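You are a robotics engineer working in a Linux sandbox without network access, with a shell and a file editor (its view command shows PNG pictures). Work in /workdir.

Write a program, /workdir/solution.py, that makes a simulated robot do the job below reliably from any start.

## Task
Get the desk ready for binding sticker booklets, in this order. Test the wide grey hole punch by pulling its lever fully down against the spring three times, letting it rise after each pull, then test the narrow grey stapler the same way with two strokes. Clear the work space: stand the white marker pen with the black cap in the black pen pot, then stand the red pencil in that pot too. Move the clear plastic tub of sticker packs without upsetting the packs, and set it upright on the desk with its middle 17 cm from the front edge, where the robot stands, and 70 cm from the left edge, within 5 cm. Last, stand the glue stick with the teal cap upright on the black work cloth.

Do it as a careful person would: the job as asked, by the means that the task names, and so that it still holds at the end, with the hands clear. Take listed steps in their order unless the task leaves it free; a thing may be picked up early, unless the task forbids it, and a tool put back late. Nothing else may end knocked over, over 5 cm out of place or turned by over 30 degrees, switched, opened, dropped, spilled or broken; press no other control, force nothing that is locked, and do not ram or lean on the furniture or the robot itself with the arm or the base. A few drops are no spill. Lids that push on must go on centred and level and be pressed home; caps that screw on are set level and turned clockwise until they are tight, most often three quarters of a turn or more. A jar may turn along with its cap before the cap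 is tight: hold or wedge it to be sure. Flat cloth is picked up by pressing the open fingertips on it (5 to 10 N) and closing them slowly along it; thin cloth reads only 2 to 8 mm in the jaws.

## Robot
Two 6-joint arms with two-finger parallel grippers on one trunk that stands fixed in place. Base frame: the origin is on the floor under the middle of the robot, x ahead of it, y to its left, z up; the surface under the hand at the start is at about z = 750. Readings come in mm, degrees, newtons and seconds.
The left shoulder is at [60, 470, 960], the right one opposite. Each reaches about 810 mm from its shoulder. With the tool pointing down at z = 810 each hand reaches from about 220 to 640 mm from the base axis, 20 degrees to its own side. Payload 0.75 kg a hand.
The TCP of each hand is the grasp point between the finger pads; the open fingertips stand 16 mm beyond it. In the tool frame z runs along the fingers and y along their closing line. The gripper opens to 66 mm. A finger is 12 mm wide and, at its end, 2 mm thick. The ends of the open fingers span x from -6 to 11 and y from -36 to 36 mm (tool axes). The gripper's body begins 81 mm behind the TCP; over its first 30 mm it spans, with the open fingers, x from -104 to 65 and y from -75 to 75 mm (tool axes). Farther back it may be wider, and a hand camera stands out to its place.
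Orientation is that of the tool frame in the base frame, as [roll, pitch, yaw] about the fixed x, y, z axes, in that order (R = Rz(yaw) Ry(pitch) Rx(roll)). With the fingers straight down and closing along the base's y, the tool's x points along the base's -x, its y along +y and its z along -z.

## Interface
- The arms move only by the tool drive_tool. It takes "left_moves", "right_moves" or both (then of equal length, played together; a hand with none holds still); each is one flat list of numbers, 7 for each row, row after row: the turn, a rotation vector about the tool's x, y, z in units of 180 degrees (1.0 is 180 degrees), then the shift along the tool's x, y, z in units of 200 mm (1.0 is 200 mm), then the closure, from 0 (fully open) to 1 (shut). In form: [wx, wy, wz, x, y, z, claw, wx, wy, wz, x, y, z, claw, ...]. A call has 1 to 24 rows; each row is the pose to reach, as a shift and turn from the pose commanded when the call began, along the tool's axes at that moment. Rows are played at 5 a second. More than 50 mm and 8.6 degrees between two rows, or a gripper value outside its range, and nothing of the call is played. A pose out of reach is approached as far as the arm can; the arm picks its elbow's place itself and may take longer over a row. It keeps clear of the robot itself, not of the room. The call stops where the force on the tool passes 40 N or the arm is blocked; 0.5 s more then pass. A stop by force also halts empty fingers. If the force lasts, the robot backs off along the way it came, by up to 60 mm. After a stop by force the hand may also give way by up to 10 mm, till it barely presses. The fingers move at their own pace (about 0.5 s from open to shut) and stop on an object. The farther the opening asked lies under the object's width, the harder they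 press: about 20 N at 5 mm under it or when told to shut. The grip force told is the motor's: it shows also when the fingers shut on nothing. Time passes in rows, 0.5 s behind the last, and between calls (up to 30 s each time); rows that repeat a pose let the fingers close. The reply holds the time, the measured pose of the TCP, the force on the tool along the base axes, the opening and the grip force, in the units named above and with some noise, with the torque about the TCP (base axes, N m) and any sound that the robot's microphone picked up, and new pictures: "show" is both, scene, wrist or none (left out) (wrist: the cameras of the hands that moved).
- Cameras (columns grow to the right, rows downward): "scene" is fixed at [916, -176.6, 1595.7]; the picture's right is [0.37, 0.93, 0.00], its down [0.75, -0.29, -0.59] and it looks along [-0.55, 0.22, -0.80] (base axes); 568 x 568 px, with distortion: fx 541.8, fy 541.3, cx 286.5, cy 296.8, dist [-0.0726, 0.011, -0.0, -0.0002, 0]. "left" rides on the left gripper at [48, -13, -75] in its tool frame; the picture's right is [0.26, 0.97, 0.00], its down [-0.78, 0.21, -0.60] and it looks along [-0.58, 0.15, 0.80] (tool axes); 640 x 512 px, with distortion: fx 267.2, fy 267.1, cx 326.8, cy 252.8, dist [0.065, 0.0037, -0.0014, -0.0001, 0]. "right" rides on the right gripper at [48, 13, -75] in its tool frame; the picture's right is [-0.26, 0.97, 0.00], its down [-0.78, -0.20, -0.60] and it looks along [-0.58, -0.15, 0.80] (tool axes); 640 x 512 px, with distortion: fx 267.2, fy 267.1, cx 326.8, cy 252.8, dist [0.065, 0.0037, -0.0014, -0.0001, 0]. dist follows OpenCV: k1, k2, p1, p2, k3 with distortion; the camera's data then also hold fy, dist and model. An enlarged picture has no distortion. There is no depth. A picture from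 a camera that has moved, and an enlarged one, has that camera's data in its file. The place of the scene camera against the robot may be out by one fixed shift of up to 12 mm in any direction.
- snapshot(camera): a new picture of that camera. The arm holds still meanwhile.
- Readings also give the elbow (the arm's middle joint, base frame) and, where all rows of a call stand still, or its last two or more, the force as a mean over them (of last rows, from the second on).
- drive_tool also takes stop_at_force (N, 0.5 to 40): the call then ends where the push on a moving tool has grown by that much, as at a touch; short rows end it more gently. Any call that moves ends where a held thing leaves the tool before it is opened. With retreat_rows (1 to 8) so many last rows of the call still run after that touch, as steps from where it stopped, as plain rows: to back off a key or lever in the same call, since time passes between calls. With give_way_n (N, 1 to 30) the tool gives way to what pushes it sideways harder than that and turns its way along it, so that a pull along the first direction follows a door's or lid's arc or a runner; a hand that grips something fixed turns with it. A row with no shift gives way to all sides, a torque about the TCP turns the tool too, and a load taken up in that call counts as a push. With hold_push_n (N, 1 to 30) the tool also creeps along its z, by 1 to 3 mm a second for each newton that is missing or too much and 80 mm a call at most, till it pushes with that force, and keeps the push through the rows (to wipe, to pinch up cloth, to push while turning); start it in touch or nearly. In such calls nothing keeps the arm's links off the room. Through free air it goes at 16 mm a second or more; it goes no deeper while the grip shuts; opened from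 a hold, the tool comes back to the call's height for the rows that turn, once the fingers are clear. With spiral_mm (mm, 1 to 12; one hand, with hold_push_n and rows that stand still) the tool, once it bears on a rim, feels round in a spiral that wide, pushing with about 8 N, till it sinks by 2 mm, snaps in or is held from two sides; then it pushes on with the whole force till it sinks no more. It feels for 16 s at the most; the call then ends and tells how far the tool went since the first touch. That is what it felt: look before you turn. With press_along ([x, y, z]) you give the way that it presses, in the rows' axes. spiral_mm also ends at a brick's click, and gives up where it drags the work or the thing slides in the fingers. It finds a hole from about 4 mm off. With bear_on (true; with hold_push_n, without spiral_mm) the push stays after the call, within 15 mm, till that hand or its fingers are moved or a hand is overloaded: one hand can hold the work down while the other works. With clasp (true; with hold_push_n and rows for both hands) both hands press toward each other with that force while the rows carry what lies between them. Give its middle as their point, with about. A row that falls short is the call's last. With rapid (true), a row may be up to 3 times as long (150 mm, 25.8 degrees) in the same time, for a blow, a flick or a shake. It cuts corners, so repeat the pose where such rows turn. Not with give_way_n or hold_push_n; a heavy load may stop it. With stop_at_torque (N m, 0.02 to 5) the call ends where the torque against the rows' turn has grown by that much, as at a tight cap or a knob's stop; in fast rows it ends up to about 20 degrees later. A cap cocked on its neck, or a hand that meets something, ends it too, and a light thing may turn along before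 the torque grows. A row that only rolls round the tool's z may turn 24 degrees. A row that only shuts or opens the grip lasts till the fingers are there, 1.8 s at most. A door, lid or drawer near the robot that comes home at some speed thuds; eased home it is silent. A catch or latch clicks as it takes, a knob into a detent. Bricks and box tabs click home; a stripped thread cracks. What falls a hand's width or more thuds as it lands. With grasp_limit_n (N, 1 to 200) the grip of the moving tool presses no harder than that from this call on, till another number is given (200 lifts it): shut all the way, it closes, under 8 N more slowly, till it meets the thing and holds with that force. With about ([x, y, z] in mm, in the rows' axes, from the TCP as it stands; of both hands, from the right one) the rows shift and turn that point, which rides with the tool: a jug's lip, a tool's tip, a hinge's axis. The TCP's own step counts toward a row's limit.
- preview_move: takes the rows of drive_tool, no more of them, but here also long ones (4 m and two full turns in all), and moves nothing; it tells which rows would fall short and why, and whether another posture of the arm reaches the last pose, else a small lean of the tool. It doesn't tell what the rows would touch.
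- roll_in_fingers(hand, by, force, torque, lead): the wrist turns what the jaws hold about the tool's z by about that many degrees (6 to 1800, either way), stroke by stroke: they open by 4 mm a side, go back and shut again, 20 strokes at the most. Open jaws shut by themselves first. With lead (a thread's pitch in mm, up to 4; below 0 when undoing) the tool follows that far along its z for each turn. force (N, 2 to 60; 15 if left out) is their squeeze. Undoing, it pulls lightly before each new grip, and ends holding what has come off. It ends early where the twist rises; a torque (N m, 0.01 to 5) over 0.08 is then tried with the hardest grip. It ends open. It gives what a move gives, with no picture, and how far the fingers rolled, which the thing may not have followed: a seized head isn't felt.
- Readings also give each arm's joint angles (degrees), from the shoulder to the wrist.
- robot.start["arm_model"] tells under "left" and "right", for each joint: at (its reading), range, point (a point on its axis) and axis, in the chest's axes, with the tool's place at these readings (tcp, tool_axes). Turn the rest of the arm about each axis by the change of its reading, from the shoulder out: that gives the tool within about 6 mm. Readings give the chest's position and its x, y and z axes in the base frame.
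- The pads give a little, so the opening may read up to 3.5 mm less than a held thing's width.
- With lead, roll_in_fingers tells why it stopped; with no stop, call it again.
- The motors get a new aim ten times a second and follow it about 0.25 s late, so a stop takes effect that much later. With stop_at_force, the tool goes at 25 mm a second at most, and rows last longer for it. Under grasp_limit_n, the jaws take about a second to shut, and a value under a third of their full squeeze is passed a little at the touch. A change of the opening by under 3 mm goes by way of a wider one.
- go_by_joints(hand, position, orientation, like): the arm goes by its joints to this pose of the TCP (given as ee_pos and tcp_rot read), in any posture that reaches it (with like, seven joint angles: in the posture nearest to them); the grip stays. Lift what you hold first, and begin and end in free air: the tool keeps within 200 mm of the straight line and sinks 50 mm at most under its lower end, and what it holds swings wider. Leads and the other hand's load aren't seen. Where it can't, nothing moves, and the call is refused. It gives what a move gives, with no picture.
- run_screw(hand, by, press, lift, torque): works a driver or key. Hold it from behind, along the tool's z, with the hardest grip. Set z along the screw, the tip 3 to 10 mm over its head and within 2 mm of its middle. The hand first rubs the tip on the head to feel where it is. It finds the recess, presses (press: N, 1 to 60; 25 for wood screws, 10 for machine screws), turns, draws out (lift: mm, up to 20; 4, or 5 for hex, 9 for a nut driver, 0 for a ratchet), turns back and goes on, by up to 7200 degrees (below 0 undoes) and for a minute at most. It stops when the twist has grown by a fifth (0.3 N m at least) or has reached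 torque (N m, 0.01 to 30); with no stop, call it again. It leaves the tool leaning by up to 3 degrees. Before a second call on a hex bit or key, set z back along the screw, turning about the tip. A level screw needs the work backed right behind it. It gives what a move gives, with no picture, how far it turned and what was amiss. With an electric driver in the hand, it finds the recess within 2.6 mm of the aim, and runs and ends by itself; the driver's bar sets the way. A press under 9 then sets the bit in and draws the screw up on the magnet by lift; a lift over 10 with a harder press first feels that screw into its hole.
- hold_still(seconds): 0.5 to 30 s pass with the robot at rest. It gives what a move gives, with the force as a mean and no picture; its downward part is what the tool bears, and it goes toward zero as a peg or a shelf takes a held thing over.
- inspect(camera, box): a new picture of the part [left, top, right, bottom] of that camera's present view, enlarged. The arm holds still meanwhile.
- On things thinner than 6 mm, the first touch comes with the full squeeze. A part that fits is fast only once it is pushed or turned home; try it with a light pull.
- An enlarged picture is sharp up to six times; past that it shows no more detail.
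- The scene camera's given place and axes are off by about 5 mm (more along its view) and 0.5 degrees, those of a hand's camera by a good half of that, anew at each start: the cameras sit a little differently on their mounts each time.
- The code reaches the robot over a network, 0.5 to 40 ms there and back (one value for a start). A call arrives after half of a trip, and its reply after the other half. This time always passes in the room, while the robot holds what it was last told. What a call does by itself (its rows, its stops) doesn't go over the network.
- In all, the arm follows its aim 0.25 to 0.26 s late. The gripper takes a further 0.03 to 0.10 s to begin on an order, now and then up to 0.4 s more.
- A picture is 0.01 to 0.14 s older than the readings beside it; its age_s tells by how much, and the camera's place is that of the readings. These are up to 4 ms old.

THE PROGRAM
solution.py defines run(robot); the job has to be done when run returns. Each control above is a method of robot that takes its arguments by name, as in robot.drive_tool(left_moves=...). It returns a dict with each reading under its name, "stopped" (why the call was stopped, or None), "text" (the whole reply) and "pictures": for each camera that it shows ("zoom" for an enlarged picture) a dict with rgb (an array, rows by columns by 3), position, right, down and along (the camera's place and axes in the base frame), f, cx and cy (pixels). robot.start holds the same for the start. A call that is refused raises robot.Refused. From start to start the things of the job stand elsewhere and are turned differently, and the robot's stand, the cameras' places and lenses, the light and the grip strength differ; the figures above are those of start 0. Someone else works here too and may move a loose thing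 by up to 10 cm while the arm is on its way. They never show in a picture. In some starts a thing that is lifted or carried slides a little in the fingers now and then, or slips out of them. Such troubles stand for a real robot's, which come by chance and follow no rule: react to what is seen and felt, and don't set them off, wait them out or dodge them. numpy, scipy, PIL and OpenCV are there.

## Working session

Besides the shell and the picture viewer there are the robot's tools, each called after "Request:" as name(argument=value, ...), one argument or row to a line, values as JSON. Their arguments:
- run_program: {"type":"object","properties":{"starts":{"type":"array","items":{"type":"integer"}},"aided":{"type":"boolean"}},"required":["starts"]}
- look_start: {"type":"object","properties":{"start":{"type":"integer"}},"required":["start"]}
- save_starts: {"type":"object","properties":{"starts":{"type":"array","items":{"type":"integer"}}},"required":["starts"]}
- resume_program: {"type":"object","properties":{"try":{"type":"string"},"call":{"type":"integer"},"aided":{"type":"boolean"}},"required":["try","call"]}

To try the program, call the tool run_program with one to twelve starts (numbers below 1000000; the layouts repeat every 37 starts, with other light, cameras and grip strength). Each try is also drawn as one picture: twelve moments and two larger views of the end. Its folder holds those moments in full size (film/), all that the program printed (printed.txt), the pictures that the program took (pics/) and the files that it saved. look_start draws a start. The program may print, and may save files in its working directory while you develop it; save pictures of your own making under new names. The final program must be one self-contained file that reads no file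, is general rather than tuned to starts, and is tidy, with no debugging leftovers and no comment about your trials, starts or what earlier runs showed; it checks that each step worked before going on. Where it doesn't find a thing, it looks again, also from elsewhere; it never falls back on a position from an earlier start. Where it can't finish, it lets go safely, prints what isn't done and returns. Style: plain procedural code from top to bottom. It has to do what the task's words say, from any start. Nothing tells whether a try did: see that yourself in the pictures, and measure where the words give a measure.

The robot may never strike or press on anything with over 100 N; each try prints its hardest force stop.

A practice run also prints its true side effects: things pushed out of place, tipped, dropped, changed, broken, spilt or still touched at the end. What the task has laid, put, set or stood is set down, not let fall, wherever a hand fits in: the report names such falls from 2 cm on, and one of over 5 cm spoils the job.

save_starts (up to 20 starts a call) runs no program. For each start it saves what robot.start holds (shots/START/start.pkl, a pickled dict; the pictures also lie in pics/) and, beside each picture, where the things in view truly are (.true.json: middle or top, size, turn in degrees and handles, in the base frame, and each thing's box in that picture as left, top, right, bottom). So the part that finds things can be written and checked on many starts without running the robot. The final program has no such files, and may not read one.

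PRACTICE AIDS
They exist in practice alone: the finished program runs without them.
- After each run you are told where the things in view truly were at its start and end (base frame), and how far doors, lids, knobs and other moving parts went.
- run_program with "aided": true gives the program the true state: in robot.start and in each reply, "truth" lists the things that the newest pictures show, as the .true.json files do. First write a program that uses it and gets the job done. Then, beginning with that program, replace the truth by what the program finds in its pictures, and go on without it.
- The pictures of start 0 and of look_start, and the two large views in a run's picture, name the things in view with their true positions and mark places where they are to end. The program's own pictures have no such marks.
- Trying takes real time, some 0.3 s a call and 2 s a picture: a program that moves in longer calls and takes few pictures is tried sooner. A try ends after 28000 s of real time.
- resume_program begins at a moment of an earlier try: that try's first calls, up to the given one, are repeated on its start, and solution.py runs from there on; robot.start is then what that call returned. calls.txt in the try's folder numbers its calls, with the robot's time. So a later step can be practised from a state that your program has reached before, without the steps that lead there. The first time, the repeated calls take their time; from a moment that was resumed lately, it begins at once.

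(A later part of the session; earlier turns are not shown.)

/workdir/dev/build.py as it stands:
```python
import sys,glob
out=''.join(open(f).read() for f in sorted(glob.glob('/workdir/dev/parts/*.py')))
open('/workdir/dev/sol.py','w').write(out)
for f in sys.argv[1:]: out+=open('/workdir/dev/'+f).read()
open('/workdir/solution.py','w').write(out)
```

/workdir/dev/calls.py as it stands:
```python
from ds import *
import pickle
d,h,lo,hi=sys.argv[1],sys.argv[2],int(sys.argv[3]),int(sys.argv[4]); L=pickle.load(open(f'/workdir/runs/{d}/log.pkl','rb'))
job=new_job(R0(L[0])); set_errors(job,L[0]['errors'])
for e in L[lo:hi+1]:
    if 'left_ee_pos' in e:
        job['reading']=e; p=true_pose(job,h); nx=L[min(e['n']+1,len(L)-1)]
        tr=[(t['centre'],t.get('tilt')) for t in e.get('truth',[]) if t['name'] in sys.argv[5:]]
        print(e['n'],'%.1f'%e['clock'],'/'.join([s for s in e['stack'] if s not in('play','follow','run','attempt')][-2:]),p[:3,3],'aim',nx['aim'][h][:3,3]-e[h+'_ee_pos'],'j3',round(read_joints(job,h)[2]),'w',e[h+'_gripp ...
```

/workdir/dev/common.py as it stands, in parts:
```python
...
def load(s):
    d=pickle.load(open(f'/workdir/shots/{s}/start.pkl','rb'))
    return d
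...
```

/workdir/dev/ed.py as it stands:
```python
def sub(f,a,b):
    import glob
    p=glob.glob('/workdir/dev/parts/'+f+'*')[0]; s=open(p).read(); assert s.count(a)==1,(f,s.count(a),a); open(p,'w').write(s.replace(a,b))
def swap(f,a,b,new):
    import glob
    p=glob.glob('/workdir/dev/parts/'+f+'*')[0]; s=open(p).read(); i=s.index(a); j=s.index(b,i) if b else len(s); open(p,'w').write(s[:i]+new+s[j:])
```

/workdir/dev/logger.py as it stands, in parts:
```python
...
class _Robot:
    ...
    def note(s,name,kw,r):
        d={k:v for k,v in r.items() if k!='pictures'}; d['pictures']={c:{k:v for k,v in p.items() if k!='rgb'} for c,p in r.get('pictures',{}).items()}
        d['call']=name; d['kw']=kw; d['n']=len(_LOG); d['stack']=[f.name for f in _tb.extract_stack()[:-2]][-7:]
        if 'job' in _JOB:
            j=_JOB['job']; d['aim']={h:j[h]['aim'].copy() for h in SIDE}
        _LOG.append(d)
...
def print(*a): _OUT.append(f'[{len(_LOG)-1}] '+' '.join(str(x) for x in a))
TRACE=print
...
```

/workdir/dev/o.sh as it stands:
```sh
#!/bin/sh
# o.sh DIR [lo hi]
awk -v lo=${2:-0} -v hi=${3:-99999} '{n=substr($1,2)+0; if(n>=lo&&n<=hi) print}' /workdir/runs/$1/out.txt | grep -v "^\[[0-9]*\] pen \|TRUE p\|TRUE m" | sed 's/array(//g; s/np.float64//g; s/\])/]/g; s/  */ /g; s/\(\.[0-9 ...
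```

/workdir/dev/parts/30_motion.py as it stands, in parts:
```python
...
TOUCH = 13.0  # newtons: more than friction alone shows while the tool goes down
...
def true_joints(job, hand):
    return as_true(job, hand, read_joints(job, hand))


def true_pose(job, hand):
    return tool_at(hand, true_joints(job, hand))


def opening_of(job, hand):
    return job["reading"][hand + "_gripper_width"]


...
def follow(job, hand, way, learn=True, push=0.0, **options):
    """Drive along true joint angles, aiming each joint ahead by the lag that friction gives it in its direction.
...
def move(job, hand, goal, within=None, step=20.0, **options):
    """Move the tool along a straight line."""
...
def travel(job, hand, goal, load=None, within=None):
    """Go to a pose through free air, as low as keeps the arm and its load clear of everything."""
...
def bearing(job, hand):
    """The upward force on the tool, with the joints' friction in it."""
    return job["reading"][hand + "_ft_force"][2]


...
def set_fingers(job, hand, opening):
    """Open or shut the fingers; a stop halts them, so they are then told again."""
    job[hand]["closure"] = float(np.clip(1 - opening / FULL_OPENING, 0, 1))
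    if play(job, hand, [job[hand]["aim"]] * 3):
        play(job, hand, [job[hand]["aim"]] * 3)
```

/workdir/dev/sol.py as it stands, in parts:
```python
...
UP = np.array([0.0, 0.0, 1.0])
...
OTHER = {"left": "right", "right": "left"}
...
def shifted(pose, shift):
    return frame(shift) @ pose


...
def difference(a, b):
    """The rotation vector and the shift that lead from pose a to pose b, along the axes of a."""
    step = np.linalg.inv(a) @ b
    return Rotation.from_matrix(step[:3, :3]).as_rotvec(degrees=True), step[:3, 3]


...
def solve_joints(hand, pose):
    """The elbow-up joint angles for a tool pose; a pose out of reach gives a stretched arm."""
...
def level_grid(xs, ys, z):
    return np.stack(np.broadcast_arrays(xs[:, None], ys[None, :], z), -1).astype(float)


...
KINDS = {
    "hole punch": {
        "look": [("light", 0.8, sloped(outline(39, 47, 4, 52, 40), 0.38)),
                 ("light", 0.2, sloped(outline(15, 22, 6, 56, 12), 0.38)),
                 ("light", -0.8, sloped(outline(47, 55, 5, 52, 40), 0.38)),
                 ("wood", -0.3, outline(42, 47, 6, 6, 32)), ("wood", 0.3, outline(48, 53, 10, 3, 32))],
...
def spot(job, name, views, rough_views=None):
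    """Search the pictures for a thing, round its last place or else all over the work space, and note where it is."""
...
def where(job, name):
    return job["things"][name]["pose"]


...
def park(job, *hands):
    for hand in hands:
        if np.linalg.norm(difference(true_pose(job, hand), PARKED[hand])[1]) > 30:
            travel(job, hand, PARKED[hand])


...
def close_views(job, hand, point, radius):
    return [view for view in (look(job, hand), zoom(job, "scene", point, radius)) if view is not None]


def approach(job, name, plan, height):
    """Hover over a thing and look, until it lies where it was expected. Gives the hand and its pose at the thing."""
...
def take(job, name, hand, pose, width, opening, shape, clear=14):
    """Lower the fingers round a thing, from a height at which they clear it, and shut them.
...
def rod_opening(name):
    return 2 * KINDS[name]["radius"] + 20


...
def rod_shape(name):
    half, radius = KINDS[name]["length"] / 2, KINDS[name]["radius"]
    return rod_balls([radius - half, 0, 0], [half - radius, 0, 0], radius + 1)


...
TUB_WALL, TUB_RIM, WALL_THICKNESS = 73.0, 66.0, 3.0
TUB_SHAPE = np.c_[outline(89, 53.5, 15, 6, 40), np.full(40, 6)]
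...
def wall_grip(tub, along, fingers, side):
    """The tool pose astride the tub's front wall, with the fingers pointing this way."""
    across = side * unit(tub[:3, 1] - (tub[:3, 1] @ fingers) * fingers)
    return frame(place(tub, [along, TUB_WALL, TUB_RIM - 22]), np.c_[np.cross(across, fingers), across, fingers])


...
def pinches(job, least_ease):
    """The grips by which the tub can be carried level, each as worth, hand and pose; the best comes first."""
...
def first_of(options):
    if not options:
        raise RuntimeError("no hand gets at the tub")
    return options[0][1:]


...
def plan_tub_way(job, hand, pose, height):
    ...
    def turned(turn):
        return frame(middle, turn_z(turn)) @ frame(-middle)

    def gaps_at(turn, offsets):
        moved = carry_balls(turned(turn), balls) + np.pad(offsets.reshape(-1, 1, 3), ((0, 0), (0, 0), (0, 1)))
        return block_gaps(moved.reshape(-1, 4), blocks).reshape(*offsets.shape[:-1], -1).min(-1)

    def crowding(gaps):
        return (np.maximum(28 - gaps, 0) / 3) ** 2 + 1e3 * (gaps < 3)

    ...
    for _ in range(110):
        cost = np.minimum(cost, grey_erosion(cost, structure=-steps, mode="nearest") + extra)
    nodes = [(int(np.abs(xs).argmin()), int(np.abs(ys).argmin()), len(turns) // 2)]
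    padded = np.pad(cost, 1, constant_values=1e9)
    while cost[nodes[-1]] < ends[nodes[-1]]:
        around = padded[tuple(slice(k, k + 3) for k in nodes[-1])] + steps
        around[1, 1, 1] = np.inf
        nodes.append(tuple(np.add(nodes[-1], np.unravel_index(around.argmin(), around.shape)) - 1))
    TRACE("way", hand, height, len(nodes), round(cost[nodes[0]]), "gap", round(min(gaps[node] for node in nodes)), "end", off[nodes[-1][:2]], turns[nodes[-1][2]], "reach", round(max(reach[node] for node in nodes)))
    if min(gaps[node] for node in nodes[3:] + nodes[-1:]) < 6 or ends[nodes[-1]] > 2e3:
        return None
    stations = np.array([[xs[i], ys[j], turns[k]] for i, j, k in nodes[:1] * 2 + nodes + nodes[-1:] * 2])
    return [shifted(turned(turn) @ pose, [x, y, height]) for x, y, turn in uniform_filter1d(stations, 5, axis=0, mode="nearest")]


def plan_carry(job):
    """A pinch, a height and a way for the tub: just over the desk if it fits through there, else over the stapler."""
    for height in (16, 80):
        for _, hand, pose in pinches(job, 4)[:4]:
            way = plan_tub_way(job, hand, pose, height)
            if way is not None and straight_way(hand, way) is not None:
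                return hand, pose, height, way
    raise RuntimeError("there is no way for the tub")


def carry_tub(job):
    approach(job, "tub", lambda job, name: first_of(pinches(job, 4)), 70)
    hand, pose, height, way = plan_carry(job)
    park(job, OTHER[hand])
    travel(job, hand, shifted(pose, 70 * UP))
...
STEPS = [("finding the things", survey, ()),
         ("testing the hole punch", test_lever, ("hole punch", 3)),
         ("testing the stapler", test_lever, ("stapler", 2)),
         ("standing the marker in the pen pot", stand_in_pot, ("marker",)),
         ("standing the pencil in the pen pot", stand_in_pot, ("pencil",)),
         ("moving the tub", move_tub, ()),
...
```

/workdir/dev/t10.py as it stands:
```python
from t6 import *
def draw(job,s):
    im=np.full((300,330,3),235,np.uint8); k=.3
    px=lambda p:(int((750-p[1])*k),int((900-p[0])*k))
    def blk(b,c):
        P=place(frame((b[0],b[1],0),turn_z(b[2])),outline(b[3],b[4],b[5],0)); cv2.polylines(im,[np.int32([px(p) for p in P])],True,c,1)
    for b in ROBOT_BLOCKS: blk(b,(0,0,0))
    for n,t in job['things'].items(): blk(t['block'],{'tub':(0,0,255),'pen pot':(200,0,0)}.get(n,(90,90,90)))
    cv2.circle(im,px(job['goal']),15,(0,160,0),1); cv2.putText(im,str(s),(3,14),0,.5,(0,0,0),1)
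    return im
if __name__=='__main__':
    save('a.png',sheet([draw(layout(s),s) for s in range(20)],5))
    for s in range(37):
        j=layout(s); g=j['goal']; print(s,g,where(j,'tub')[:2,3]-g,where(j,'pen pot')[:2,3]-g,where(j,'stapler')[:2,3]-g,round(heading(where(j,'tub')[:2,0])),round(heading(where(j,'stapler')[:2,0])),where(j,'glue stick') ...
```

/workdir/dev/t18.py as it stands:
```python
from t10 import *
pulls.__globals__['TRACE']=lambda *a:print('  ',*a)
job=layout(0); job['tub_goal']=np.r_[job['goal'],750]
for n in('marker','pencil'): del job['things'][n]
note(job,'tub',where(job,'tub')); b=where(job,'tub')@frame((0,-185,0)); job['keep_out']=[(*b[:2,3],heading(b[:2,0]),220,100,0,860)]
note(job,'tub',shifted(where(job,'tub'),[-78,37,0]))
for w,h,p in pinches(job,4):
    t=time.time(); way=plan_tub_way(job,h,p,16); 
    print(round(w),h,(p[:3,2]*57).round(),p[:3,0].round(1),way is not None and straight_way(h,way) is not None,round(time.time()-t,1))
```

```bash
cd /workdir/dev; python3 - <<'E'
from ed import sub,swap
sub('80','''        return (np.maximum(28 - gaps, 0) / 3) ** 2 + 1e3 * (gaps < 3)''','''        return (np.maximum(28 - gaps, 0) / 3) ** 2 + 1e3 * (gaps < -2)''')
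swap('80','    TRACE("way", hand','def plan_carry','''    stations = np.array([[xs[i], ys[j], turns[k]] for i, j, k in nodes[:1] * 2 + nodes + nodes[-1:] * 2])
    nudges, tightest = level_grid(np.arange(-6, 7, 2), np.arange(-6, 7, 2), height).reshape(-1, 3), []
    for _ in range(3):
        stations = uniform_filter1d(stations, 4 - len(tightest[:1]) + 1 - len(tightest[:1]), axis=0, mode="nearest")
        tightest = []
        for station in stations[3:]:
            near = np.array([gaps_at(station[2] + turn, nudges + [*station[:2], 0]) for turn in (-2, 0, 2)])
            worth = np.minimum(near, 14) - 0.2 * np.linalg.norm(nudges[:, :2], axis=1) - [[0.6], [0], [0.6]]
            k, i = np.unravel_index(worth.argmax(), worth.shape)
            station += [*nudges[i, :2], 2 * k - 2]
            tightest.append(near[k, i])
    TRACE("way", hand, height, len(nodes), round(cost[nodes[0]]), "gap", round(min(gaps[node] for node in nodes)), np.round(tightest).astype(int), "end", off[nodes[-1][:2]], turns[nodes[-1][2]], "reach", round(max(reach[node] for node in nodes)))
    if min(tightest) < 5 or ends[nodes[-1]] > 2e3:
        return None
    return [shifted(turned(turn) @ pose, [x, y, height]) for x, y, turn in stations]


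''')
sub('80','uniform_filter1d(stations, 4 - len(tightest[:1]) + 1 - len(tightest[:1]), axis=0','uniform_filter1d(stations, 3, axis=0')
E
python3 build.py logger.py; sed -i 's/    print(round(w),h/    if way is not None and w>34: print(np.array([[*q[:2,3],heading(q[:2,0])] for q in way]).T.round().astype(int))\n    print(round(w),h/' t18.py; python3 t18.py
```

```text
   way left 16 37 1322 gap 1 [32 29 29 30 36 40 42 42 39 35 29 22 17 15 14 12 11 10 11 11 10  4 11 10 11 11 11 10 14 15 17 19 22 27 28 28 27 27] end 14.035668847618199 120 reach 523
35 left [  4.  -4. -57.] [0.7 0.7 0. ] False 4.8
   way left 16 35 1323 gap 1 [32 29 29 31 37 37 34 32 30 27 19 14 13 11 11 11 11 11 10  4  9 10 11 11 11 10 14 15 17 19 22 27 28 28 27 27] end 14.035668847618199 120 reach 529
30 left [ 11.   3. -56.] [0.7 0.7 0.2] False 4.4
   way left 16 38 1345 gap 0 [25 29 29 30 33 38 41 42 41 37 33 27 22 18 16 14 11 11 10 11 11  9  4 11 10 11 11 11 10 14 15 17 19 22 27 28 28 27 27] end 14.035668847618199 120 reach 508
29 left [ -3. -11. -56.] [ 0.7  0.7 -0.2] False 4.6
   way left 16 33 1379 gap 0 [32 29 29 31 36 31 28 25 20 16 14 11  8 10 11 11 10 10  4 10 10 11 11 10 14 15 17 19 22 27 28 28 27 27] end 14.035668847618199 120 reach 530
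25 left [ 18.  10. -53.] [-0.7 -0.7 -0.3] False 4.3
   way left 16 33 1352 gap 1 [32 29 29 31 37 35 30 25 20 16 14 11  8 10 11 11 11  4  9 10 11 11 11 10 14 15 17 19 22 27 28 28 27 27] end 14.035668847618199 120 reach 530
25 left [ 18.  10. -53.] [0.7 0.7 0.3] False 3.8
   way left 16 43 1758 gap -1 [32 29 27 27 30 26 21 18 15 14 11  7  9 10 10 11  4  7 10 10 11 10 12 14 16 21 28 34 38 37 35 30 26 24 24 25 23 22 23 26 28 29 29 28] end 4.123105625617661 -30 reach 543
16 left [ 24.  16. -49.] [-0.6 -0.6 -0.5] False 4.0
   way left 16 33 1670 gap -2 [30 29 29 29 30 31 25 19 15 14 11  8  8  9 11  7  4  9  9 11 10 11 10 14 15 17 19 22 26 26 24 22 19 18] end 4.123105625617661 120 reach 540
11 left [ 24.  16. -49.] [0.6 0.6 0.5] False 3.8
```

```bash
cd /workdir/dev; python3 - <<'E'
from ed import sub,swap
sub('80','if min(tightest) < 5 or','if min(tightest) < 2 or')
sub('80','''def wall_grip(tub, along, fingers, side):''','''def wall_grip(tub, along, depth, fingers, side):''')
sub('80','TUB_RIM - 22]','TUB_RIM - depth]')
sub('80','wall_grip(tub, 0, fingers, side)','wall_grip(tub, 0, 32, fingers, side)')
sub('80','shifted(wall_grip(tub, along, fingers, side), 2 * tub[:3, 1] + 3 * UP)','shifted(wall_grip(tub, along, 19, fingers, side), 2 * tub[:3, 1])')
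sub('80','''    approach(job, "tub", lambda job, name: first_of(pinches(job, 4)), 70)
    hand, pose, height, way = plan_carry(job)
    park(job, OTHER[hand])
    travel(job, hand, shifted(pose, 70 * UP))
    take(job, "tub", hand, pose, WALL_THICKNESS, 24, TUB_SHAPE, clear=48)''','''    approach(job, "tub", lambda job, name: first_of(pinches(job, 4)), 80)
    hand, pose, height, way = plan_carry(job)
    park(job, OTHER[hand])
    travel(job, hand, shifted(pose, 80 * UP))
    take(job, "tub", hand, pose, WALL_THICKNESS, 22, TUB_SHAPE, clear=58)''')
E
python3 mkres.py 011_start0 229 5; cat > x8.py <<'E'

_ptw=plan_tub_way
def plan_tub_way(job,hand,pose,height): return None if height<20 else _ptw(job,hand,pose,height)
del STEPS[1:]
ATTEMPTS=1
E
python3 build.py res.py x8.py logger.py; sed -n 1,5p ../runs/011_start0/calls.txt | cut -c1-150; sed -n 228,232p ../runs/011_start0/calls.txt | cut -c1-150
```

```text
1 3.5 s drive_tool
2 6.8 s drive_tool
3 10.9 s drive_tool
4 14.8 s drive_tool
5 14.8 s snapshot
228 483.2 s drive_tool
229 485.4 s drive_tool
230 486.8 s drive_tool
231 490.6 s drive_tool
232 490.6 s snapshot
```

Request:
resume_program(
  try="011_start0",
  call=229,
  aided=true,
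)

```text
start 0: the program ran to its end; ended at 573 s after 44 calls; force stops 0; side effects: none; picture: runs/013_start0/film.png
truly, at the start (base frame, mm): hole punch lever middle [330.0, -60.0, 808.0], turned to -0.0 degrees (shut 0.0, open 16.0); stapler arm middle [360.0, 119.0, 791.0], turned to -0.0 degrees (shut 0.0, open 9.0); marker pen middle [421.0, 214.0, 759.0], turned -102.0 degrees; pen pot top [524.0, 351.0, 754.0], turned -131.0 degrees; pencil middle [325.0, 366.0, 754.0], turned -59.0 degrees; sticker tub middle [639.0, 127.0, 783.0], turned -135.0 degrees; desk front strip top [275.0, 100.0, 750.0], turned -90.0 degrees; glue stick middle [332.0, -181.0, 798.0], turned 101.0 degrees; work cloth middle [567.0, -189.0, 751.0]; hole punch middle [340.0, -60.0, 769.0], turned -90.0 degrees; stapler middle [360.0, 120.0, 766.0], turned -90.0 degrees; pen middle [505.0, 331.0, 825.0], turned 51.0 degrees; pencil middle [534.0, 321.0, 839.0], turned 110.0 degrees; pen middle [496.0, 355.0, 825.0], turned -11.0 degrees; pencil middle [513.0, 381.0, 839.0], turned -69.0 degrees; pen middle [551.0, 345.0, 825.0], turned 165.0 degrees
truly, at the end (base frame, mm): hole punch lever middle [332.0, -60.0, 808.0], turned to -0.0 degrees (shut 0.0, open 16.0); stapler arm middle [358.0, 119.0, 791.0], turned to -0.0 degrees (shut 0.0, open 9.0); marker pen middle [524.0, 370.0, 820.0], turned -108.0 degrees; pencil middle [535.0, 334.0, 826.0], turned 160.0 degrees; sticker tub middle [341.0, 300.0, 783.0], turned -149.0 degrees; desk front strip top [275.0, 100.0, 750.0], turned -90.0 degrees; glue stick middle [332.0, -181.0, 798.0], turned 101.0 degrees; work cloth middle [567.0, -189.0, 751.0]; pencil middle [513.0, 381.0, 839.0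], turned -69.0 degrees; pen middle [496.0, 356.0, 825.0], turned -18.0 degrees; letter sheet middle [530.0, -765.0, 750.0]; pond sticker pack middle [332.0, 333.0, 769.0], turned -149.0 degrees; moon sticker pack middle [360.0, 332.0, 775.0], turned -149.0 degrees; lilac sticker pack middle [332.0, 330.0, 769.0], turned -149.0 degrees; night sticker pack middle [333.0, 326.0, 771.0], turned -149.0 degrees; tulip sticker pack middle [334.0, 319.0, 776.0], turned -149.0 degrees
truly, parts that move: hole punch lever turns from 0 (shut) to 16 (open) degrees: -0 at the start, -0 to 16 on the way, -0 at the end; stapler arm turns from 0 (shut) to 9 (open) degrees: -0 at the start, -0 to 9 on the way, -0 at the end; pen case lid turns from 0 (shut) to 115 (open) degrees: -0 at the start, -0 to -0 on the way, -0 at the end; resin lamp switch slides from 0 (shut) to 12 (open) mm: 0 at the start, 0 to 0 on the way, 0 at the end
```

```bash
cd /workdir/dev; ./o.sh 013_start0 | grep -v "fit \[" | cut -c1-130; python3 calls.py 013_start0 left 14 40 "sticker tub" | grep "carry_tub\|take\|set_down"
```

```text
[5] off [ 235.6 -138. 0. ]
[5] TRUE sticker tub [562.0, 164.0, 783.0] yaw -137.0 tilt 0 [750.0, 816.0]
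[9] way left 80 24 436 gap 20 [31 32 28 24 22 20 20 20 20 20 20 20 20 20 20 20 20 20 20 20 21 25 31 30 28] end 5.93 -12 reach 494
[18] take tub ([-0.2, -0.2, 0.5], [-1.3, 1.8, -1.7]) 2.6 [-8.8, 5.0, 5.9]
[20] lifted [-0.9 -0.3 -5.8] [3.3, -2.2, -15.4]
[20] TRUE sticker tub [560.0, 167.0, 848.0] yaw -137.0 tilt 6 [808.0, 889.0]
[22] carry [ 1.6 -1.2 1.3] [487.4 164. 829.2] 49.00 4.4
[22] TRUE sticker tub [493.0, 169.0, 826.0] yaw -131.0 tilt 10 [781.0, 871.0]
[24] carry [ 3.4 -3.5 6.4] [400.2 231. 835.7] 42.63 3.1
[24] TRUE sticker tub [407.0, 233.0, 837.0] yaw -136.0 tilt 5 [794.0, 880.0]
[26] carry [ 3.2 -3.2 4.7] [330.3 300.4 833.6] 30.73 3.8
[26] TRUE sticker tub [335.0, 303.0, 832.0] yaw -149.0 tilt 8 [784.0, 879.0]
[37] down ([-1.8, 1.1, 0.3], [ 3.8, 9.4, -26.2]) [-4.0, 3.6, 10.6]
[37] TRUE sticker tub [341.0, 300.0, 783.0] yaw -149.0 tilt 0 [750.0, 816.0]
[37] TRUE glue stick [332.0, -181.0, 798.0] yaw 101.0 tilt 0 [750.0, 847.0]
[44] off [15.6 -0.2 0. ]
[44] TRUE sticker tub [341.0, 300.0, 783.0] yaw -149.0 tilt 0 [750.0, 816.0]
[44] All done.
17 521.9 take/move [506.3 213.6 786.2] aim [-1.4  2.2 -5.5] j3 80 w 22.5 F [-1.9, -0.1, 4.9]  ([562.0, 164.0, 783.0], 0)
18 523.3 take/set_fingers [506.3 213.6 785.9] aim [-1.4  2.2 -5.2] j3 80 w 2.6 F [-8.8, 5.0, 5.9]  ([561.0, 165.0, 783.0], 0)
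19 528.5 carry_tub/move [504.9 215.4 858.2] aim [ 6.9 -2.3 32.3] j3 77 w 3.1 F [3.3, -2.2, -15.4]  ([560.0, 167.0, 848.0], 6)
21 531.8 move_tub/carry_tub [432.6 209.7 865.3] aim [ 3.3 -2.6 20.8] j3 95 w 4.4 F [17.3, -10.9, -9.1]  ([493.0, 169.0, 826.0], 10)
23 534.8 move_tub/carry_tub [350.4 282.9 870.4] aim [1.8 0.8 9.4] j3 122 w 3.1 F [13.7, -9.2, -7.2]  ([407.0, 233.0, 837.0], 5)
25 538.1 move_tub/carry_tub [292.1 361.2 868.7] aim [2.  1.4 6.6] j3 140 w 3.8 F [13.3, -6.8, -10.3]  ([335.0, 303.0, 832.0], 8)
38 559.9 set_down/set_fingers [295.5 360.6 811.1] aim [-0.4  1.2 -3.7] j3 143 w 9.1 F [-3.2, 1.5, 5.4]  ([341.0, 300.0, 783.0], 0)
```

```bash
cd /workdir/dev; python3 - <<'E'
from ed import sub,swap
sub('80','wall_grip(tub, 0, 32, fingers, side)','wall_grip(tub, 0, 34, fingers, side)')
sub('80','for height in (16, 80):','for height in (16, 95):')
sub('65','''    """Whether the fingers still stand as far apart as the thing is wide."""
    grip = job["grip"]
    return grip is not None and max(0.45, grip["width"] - 5) < opening_of(job, grip["hand"]) < grip["width"] + 4''','''    """Whether the fingers still stand as far apart as the thing is wide. The tub's weight may pry them open a little."""
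    grip = job["grip"]
    if grip is None:
        return False
    return max(0.45, grip["width"] - 5) < opening_of(job, grip["hand"]) < grip["width"] + (11 if grip["name"] == "tub" else 4)''')
E
./o.sh 011_start6 | grep -n "Trouble\|take m\|fit \['marker" | head; python3 calls.py 011_start6 right 108 122 "marker pen" | cut -c1-220
```

```text
3:[38] fit ['marker'] [475.7 -87.1 759. ] -97 [0.69, 0.5, 0.69]
24:[100] fit ['marker'] [473.6 -90.2 759. ] -100 [0.71, 0.48, 0.41, 0.71]
25:[109] Trouble: the fingers did not get round the marker.
26:[113] fit ['marker'] [504.5 -46.2 759. ] -100 [0.83, 0.59, 0.81, 0.0]
27:[118] fit ['marker'] [505.2 -46.7 759. ] -99 [0.75, 0.51, 0.4, 0.75]
28:[128] take marker ([-0.3, 0.3, -0.1], [ 2.6, -0.3, -1.5]) 16.1 [10.1, 8.6, 5.7]
32:[151] fit ['marker'] [459.8 -41.7 759. ] 149 [0.65, 0.52, 0.47, 0.65]
33:[157] take marker ([-0.1, -0. , -0.1], [0.2, 0.5, 0.1]) 15.4 [-4.3, 10.4, 7.4]
108 232.5 move/settle [471.9 -99.7 783.8] aim [-11.2  -6.3 -23. ] j3 58 w 37.9 F [9.6, 9.5, 18.3]  ([499.0, -43.0, 759.0], 18)
109 234.6 take/move [ 478.6 -100.   783.5] aim [-18.   -7.6 -39.4] j3 58 w 37.8 F [5.6, 3.2, 27.9]  ([503.0, -43.0, 759.0], 6)
110 238.5 park/travel [ 496.5 -439.8  970.9] aim [-3.3 -5.2  7.1] j3 83 w 38.1 F [19.0, 2.4, -0.1]  ([499.0, -43.0, 759.0], 18)
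111 242.0 park/travel [ 281.6 -622.3 1044. ] aim [-4.6  1.2  2.7] j3 110 w 38.1 F [12.5, -7.0, 3.2]  ([499.0, -43.0, 759.0], 18)
114 247.2 approach/set_fingers [ 280.5 -621.7 1043.5] aim [-3.5  0.6  3.2] j3 110 w 66.1 F [8.8, -4.7, 1.1]  ([499.0, -43.0, 759.0], 18)
115 251.1 approach/travel [ 543.7 -379.2  972.5] aim [ 3.3  3.2 -0.1] j3 72 w 66.1 F [-19.8, -3.7, -3.8]  ([499.0, -43.0, 759.0], 18)
116 254.6 approach/travel [504.1 -47.5 814.2] aim [-4.3 -0.  -6.6] j3 44 w 66.1 F [0.3, 0.1, 4.6]  ([499.0, -43.0, 759.0], 18)
119 257.1 take/set_fingers [503.5 -48.  811.8] aim [-3.7  0.5 -4.3] j3 45 w 38.3 F [-12.9, -11.0, 1.5]  ([499.0, -43.0, 759.0], 18)
120 258.7 take/move [501.6 -44.3 781. ] aim [-0.4 -1.5 -5.5] j3 48 w 38.3 F [5.8, 5.6, 4.8]  ([499.0, -43.0, 759.0], 18)
121 260.0 move/settle [505.5 -47.5 778.6] aim [ 0.7  0.4 -1.4] j3 46 w 38.3 F [-24.5, -20.4, 2.6]  ([499.0, -43.0, 759.0], 18)
122 261.3 move/settle [506.  -46.8 778.7] aim [ 0.9  7.3 16.4] j3 46 w 38.3 F [6.9, 6.8, -2.6]  ([499.0, -43.0, 759.0], 18)
```

```bash
cd /workdir/dev; python3 calls.py 011_start6 right 98 108 "marker pen" | cut -c1-220;  python3 calls.py 011_start6 right 122 150 "marker pen" | cut -c1-140; python3 - <<'E'
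import pickle
L=pickle.load(open('/workdir/runs/011_start6/log.pkl','rb'))
for e in L[96:114]:
    print(e['n'],[(t['centre'],t.get('yaw'),t.get('tilt')) for t in e.get('truth',[]) if t['name']=='marker pen' and t['centre'][2]<790])
E
```

```text
98 220.2 approach/travel [473.  -96.8 821.5] aim [ 0.6  0.1 -2.3] j3 55 w 66.3 F [-21.8, -18.9, 0.6]  ([468.0, -88.0, 759.0], 0)
101 222.7 take/set_fingers [473.  -96.3 821.6] aim [ 0.6 -0.4 -2.4] j3 54 w 38.3 F [-9.2, -9.4, 1.5]  ([468.0, -88.0, 759.0], 0)
102 224.5 take/move [ 475.8 -100.4  784.8] aim [-3.5 -1.  -6.7] j3 58 w 38.3 F [5.0, 4.5, 5.0]  ([501.0, -44.0, 759.0], 0)
103 225.8 move/settle [ 475.5 -100.4  784.1] aim [-7.6 -1.5 -9.7] j3 58 w 38.3 F [14.8, 11.7, 8.8]  ([501.0, -44.0, 759.0], 0)
104 227.1 move/settle [471.  -99.6 783.6] aim [ -7.2  -3.2 -12.2] j3 59 w 37.7 F [8.8, 8.0, 10.5]  ([498.0, -44.0, 759.0], 18)
105 228.5 move/settle [470.  -99.3 784. ] aim [ -3.   -2.6 -12.2] j3 59 w 37.8 F [-17.3, -15.8, 9.3]  ([497.0, -44.0, 759.0], 21)
106 229.8 move/settle [ 474.7 -100.2  784.2] aim [ -5.3  -2.9 -15.4] j3 58 w 38.2 F [-15.5, -14.3, 13.3]  ([500.0, -44.0, 759.0], 6)
107 231.1 move/settle [ 474.3 -100.2  784.1] aim [-10.9  -5.  -20.3] j3 58 w 37.7 F [-0.3, -0.3, 14.7]  ([500.0, -44.0, 759.0], 8)
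108 232.5 move/settle [471.9 -99.7 783.8] aim [-11.2  -6.3 -23. ] j3 58 w 37.9 F [9.6, 9.5, 18.3]  ([499.0, -43.0, 759.0], 18)
122 261.3 move/settle [506.  -46.8 778.7] aim [ 0.9  7.3 16.4] j3 46 w 38.3 F [6.9, 6.8, -2.6]  ([499.0, -43.0, 759.0], 18)
123 262.6 move/settle [505.2 -44.7 779.3] aim [ 1.5  5.6 18.2] j3 46 w 38.3 F [14.5, 12.0, -4.2]  ([499.0, -43.0, 759.0], 18)
124 264.0 move/settle [504.1 -45.6 779.9] aim [ 2.8  5.8 20.1] j3 46 w 38.3 F [-7.7, -7.2, -5.7]  ([499.0, -43.0, 759.0], 18)
125 265.3 move/settle [505.6 -46.2 779.2] aim [ 5.1  4.9 23.1] j3 47 w 38.3 F [15.0, 13.4, -6.8]  ([499.0, -43.0, 759.0], 18)
126 266.7 move/settle [508.8 -43.5 785.9] aim [ 2.2  6.6 22.9] j3 45 w 38.3 F [-4.0, -4.0, -5.6]  ([499.0, -43.0, 759.0], 18)
127 268.9 take/move [505.3 -42.9 770.5] aim [-3.7  0.8 -3.6] j3 47 w 38.3 F [-2.5, -2.2, 3.9]  ([499.0, -43.0, 759.0], 18)
128 270.2 take/set_fingers [505.5 -42.9 770.2] aim [-3.9  0.8 -3.3] j3 47 w 16.1 F [10.1, 8.6, 5.7]  ([499.0, -43.0, 759.0], 18)
129 272.3 lift/move [505.2 -43.  809.6] aim [ 2.4  5.8 24.7] j3 46 w 16.1 F [11.8, 9.7, -7.1]  ([499.0, -43.0, 799.0], 18)
130 277.7 carry/travel [483.  -41.3 863.4] aim [-3.3  0.2 -2.4] j3 39 w 16.0 F [-3.4, -4.6, 2.5]  ([478.0, -39.0, 852.0], 29)
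131 282.4 carry/travel [462.  -39.  797.7] aim [-3.2 -0.3 -6.5] j3 45 w 16.0 F [4.6, 4.6, 4.9]  ([454.0, -40.0, 785.0], 17)
132 283.7 travel/settle [460.3 -40.1 790.3] aim [-0.3 -1.1 -1.3] j3 44 w 16.0 F [-19.5, -25.8, 1.8]  ([452.0, -42.0, 778.0], 18)
133 285.1 travel/settle [462.2 -42.4 789.3] aim [ 2.9  3.4 20.4] j3 44 w 16.0 F [19.9, 27.2, -5.8]  ([454.0, -44.0, 777.0], 18)
134 286.4 travel/settle [463.5 -42.1 791.5] aim [-0.2  5.7 22. ] j3 44 w 16.0 F [20.0, 26.1, -6.3]  ([456.0, -43.0, 779.0], 18)
135 287.7 travel/settle [459.8 -41.5 792. ] aim [-0.5  6.6 22.2] j3 45 w 16.0 F [21.5, 28.9, -6.7]  ([452.0, -43.0, 780.0], 18)
136 289.1 travel/settle [460.7 -40.4 796.9] aim [ 0.4  0.  -0.3] j3 44 w 16.0 F [-20.5, -25.8, 2.3]  ([453.0, -42.0, 784.0], 18)
137 290.4 travel/settle [463.3 -40.7 793.9] aim [-1.3 -0.6 -1.9] j3 44 w 16.0 F [3.7, 5.8, 4.3]  ([456.0, -42.0, 782.0], 18)
138 292.1 touch_down/move [464.2 -40.  789.9] aim [-2.7 -1.4 -3.8] j3 44 w 16.0 F [-7.1, -9.7, 3.0]  ([456.0, -41.0, 777.0], 17)
139 293.9 touch_down/move [462.7 -38.6 785.3] aim [-4.5 -0.2 -5.3] j3 45 w 16.0 F [5.3, 5.0, 4.3]  ([455.0, -40.0, 773.0], 17)
140 295.8 touch_down/move [462.6 -39.2 780.5] aim [-2.  -2.3 -6.6] j3 45 w 16.0 F [4.3, 6.1, 5.1]  ([455.0, -41.0, 768.0], 17)
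141 297.7 touch_down/move [462.1 -41.1 772.3] aim [-0.6  0.8 -2.4] j3 44 w 16.0 F [-17.6, -20.4, 5.0]  ([454.0, -43.0, 760.0], 18)
142 299.3 set_down/move [462.4 -40.7 771.5] aim [-6.3  0.9 -7.3] j3 45 w 16.0 F [-5.8, -11.3, 6.8]  ([455.0, -42.0, 759.0], 17)
143 300.4 set_down/set_fingers [459.7 -41.3 767.9] aim [-3.6  1.5 -3.7] j3 46 w 22.6 F [-9.5, -14.0, 4.1]  ([455.0, -42.0, 759.0], 18)
144 301.7 release/set_fingers [459.6 -41.4 767.9] aim [-3.5  1.6 -3.7] j3 46 w 37.5 F [-2.4, -7.0, 4.5]  ([455.0, -42.0, 759.0], 18)
145 304.0 release/move [451.2 -38.1 823. ] aim [ 1.   7.8 26. ] j3 45 w 37.3 F [-3.2, -4.7, -7.8]  ([455.0, -42.0, 759.0], 18)
146 308.1 park/travel [ 503.2 -443.2  998.2] aim [-2.1 -4.7  9.9] j3 80 w 37.3 F [19.7, 2.9, 4.0]  ([455.0, -42.0, 759.0], 18)
147 311.8 park/travel [ 280.3 -622.9 1052.7] aim [-3.9  1.9  4.4] j3 110 w 37.3 F [12.0, -6.5, 3.7]  ([455.0, -42.0, 759.0], 18)
148 316.1 approach/travel [ 279.7 -622.3 1052.4] aim [-3.3  1.3  4.7] j3 110 w 37.3 F [9.7, -5.6, 1.5]  ([455.0, -42.0, 759.0], 18) ([614.0,
149 320.2 approach/travel [ 279.2 -622.  1052.2] aim [-2.8  1.   4.9] j3 111 w 37.3 F [8.9, -4.3, 2.0]  ([455.0, -42.0, 759.0], 18)
96 [([468.0, -88.0, 759.0], 81.0, 0)]
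97 [([468.0, -88.0, 759.0], 81.0, 0)]
98 [([468.0, -88.0, 759.0], 81.0, 0)]
99 [([468.0, -88.0, 759.0], 81.0, 0)]
100 [([468.0, -88.0, 759.0], 81.0, 0)]
101 [([468.0, -88.0, 759.0], 81.0, 0)]
102 [([501.0, -44.0, 759.0], 80.0, 0)]
103 [([501.0, -44.0, 759.0], 80.0, 0)]
104 [([498.0, -44.0, 759.0], 80.0, 18)]
105 [([497.0, -44.0, 759.0], 80.0, 21)]
106 [([500.0, -44.0, 759.0], 80.0, 6)]
107 [([500.0, -44.0, 759.0], 80.0, 8)]
108 [([499.0, -43.0, 759.0], 80.0, 18)]
109 [([503.0, -43.0, 759.0], 80.0, 6)]
110 [([499.0, -43.0, 759.0], 80.0, 18)]
111 [([499.0, -43.0, 759.0], 80.0, 18)]
112 [([499.0, -43.0, 759.0], 80.0, 18)]
113 [([499.0, -43.0, 759.0], 80.0, 18)]
```

```bash
cd /workdir/dev; python3 - <<'E'
from ed import sub,swap
sub('30','''        if miss > max(7, 0.8 * last_miss) or follow(job, hand, [true_joints(job, hand), solve_joints(hand, goal)]):''','''        held_back = miss > max(7, 0.8 * last_miss) or bearing(job, hand) > TOUCH
        if held_back or follow(job, hand, [true_joints(job, hand), solve_joints(hand, goal)]):''')
sub('55','''        turn, shift = difference(before, where(job, name))
        if np.linalg.norm(shift) < 9 and np.linalg.norm(turn) < 7:
            return hand, where(job, name) @ np.linalg.inv(before) @ pose
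    raise RuntimeError(f"the {name} does not stay in its place")
''','''        if same_place(before, where(job, name)):
            return hand, where(job, name) @ np.linalg.inv(before) @ pose
    raise RuntimeError(f"the {name} does not stay in its place")


def last_look(job, name, hand):
    """Make sure, just before a thing is touched, that it is not to be seen somewhere else."""
    before = where(job, name)
    spot(job, name, close_views(job, hand, before[:3, 3], 170))
    TRACE("last look", name, difference(before, where(job, name)))
    if not same_place(before, where(job, name)):
        raise RuntimeError(f"the {name} has been moved")
    note(job, name, before)
''')
sub('55','''def approach(job''','''def same_place(a, b):
    turn, shift = difference(a, b)
    return np.linalg.norm(shift) < 9 and np.linalg.norm(turn) < 7


def approach(job''')
sub('60','''        set_fingers(job, hand, 0)
''','''        move(job, hand, shifted(touch, 18 * UP))
        last_look(job, name, hand)
        set_fingers(job, hand, 0)
''')
sub('65','''def take(job, name, hand, pose, width, opening, shape, clear=14):''','''def take(job, name, hand, pose, width, opening, shape, clear):''')
sub('65','''    if move(job, hand, shifted(pose, clear * UP), within=1.5) or move(job, hand, pose, step=4.0, learn=False) \\
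            or true_pose(job, hand)[2, 3] - pose[2, 3] > 8:
        raise RuntimeError(f"the fingers did not get round the {name}")''','''    if move(job, hand, shifted(pose, clear * UP), within=1.5):
        raise RuntimeError(f"the hand was stopped over the {name}")
    last_look(job, name, hand)
    if move(job, hand, pose, step=4.0, learn=False) or true_pose(job, hand)[2, 3] - pose[2, 3] > 8:
        raise RuntimeError(f"the fingers did not get round the {name}")''')
sub('70','''    take(job, name, hand, pose, 2 * KINDS[name]["radius"], rod_opening(name), rod_shape(name))''','''    width = 2 * KINDS[name]["radius"]
    take(job, name, hand, pose, width, rod_opening(name), rod_shape(name), clear=width + 6)''')
sub('80','''    if move(job, hand, shifted(pose, back), within=2.0) or move(job, hand, pose, step=6.0, learn=False) \\
            or true_pose(job, hand)[2, 3] - pose[2, 3] > 8:
        raise''','''    stopped = move(job, hand, shifted(pose, back), within=2.0)
    last_look(job, "tub", hand)
    if stopped or move(job, hand, pose, step=6.0, learn=False) or true_pose(job, hand)[2, 3] - pose[2, 3] > 8:
        raise''')
E
python3 build.py logger.py
```

```text
(no output)
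```

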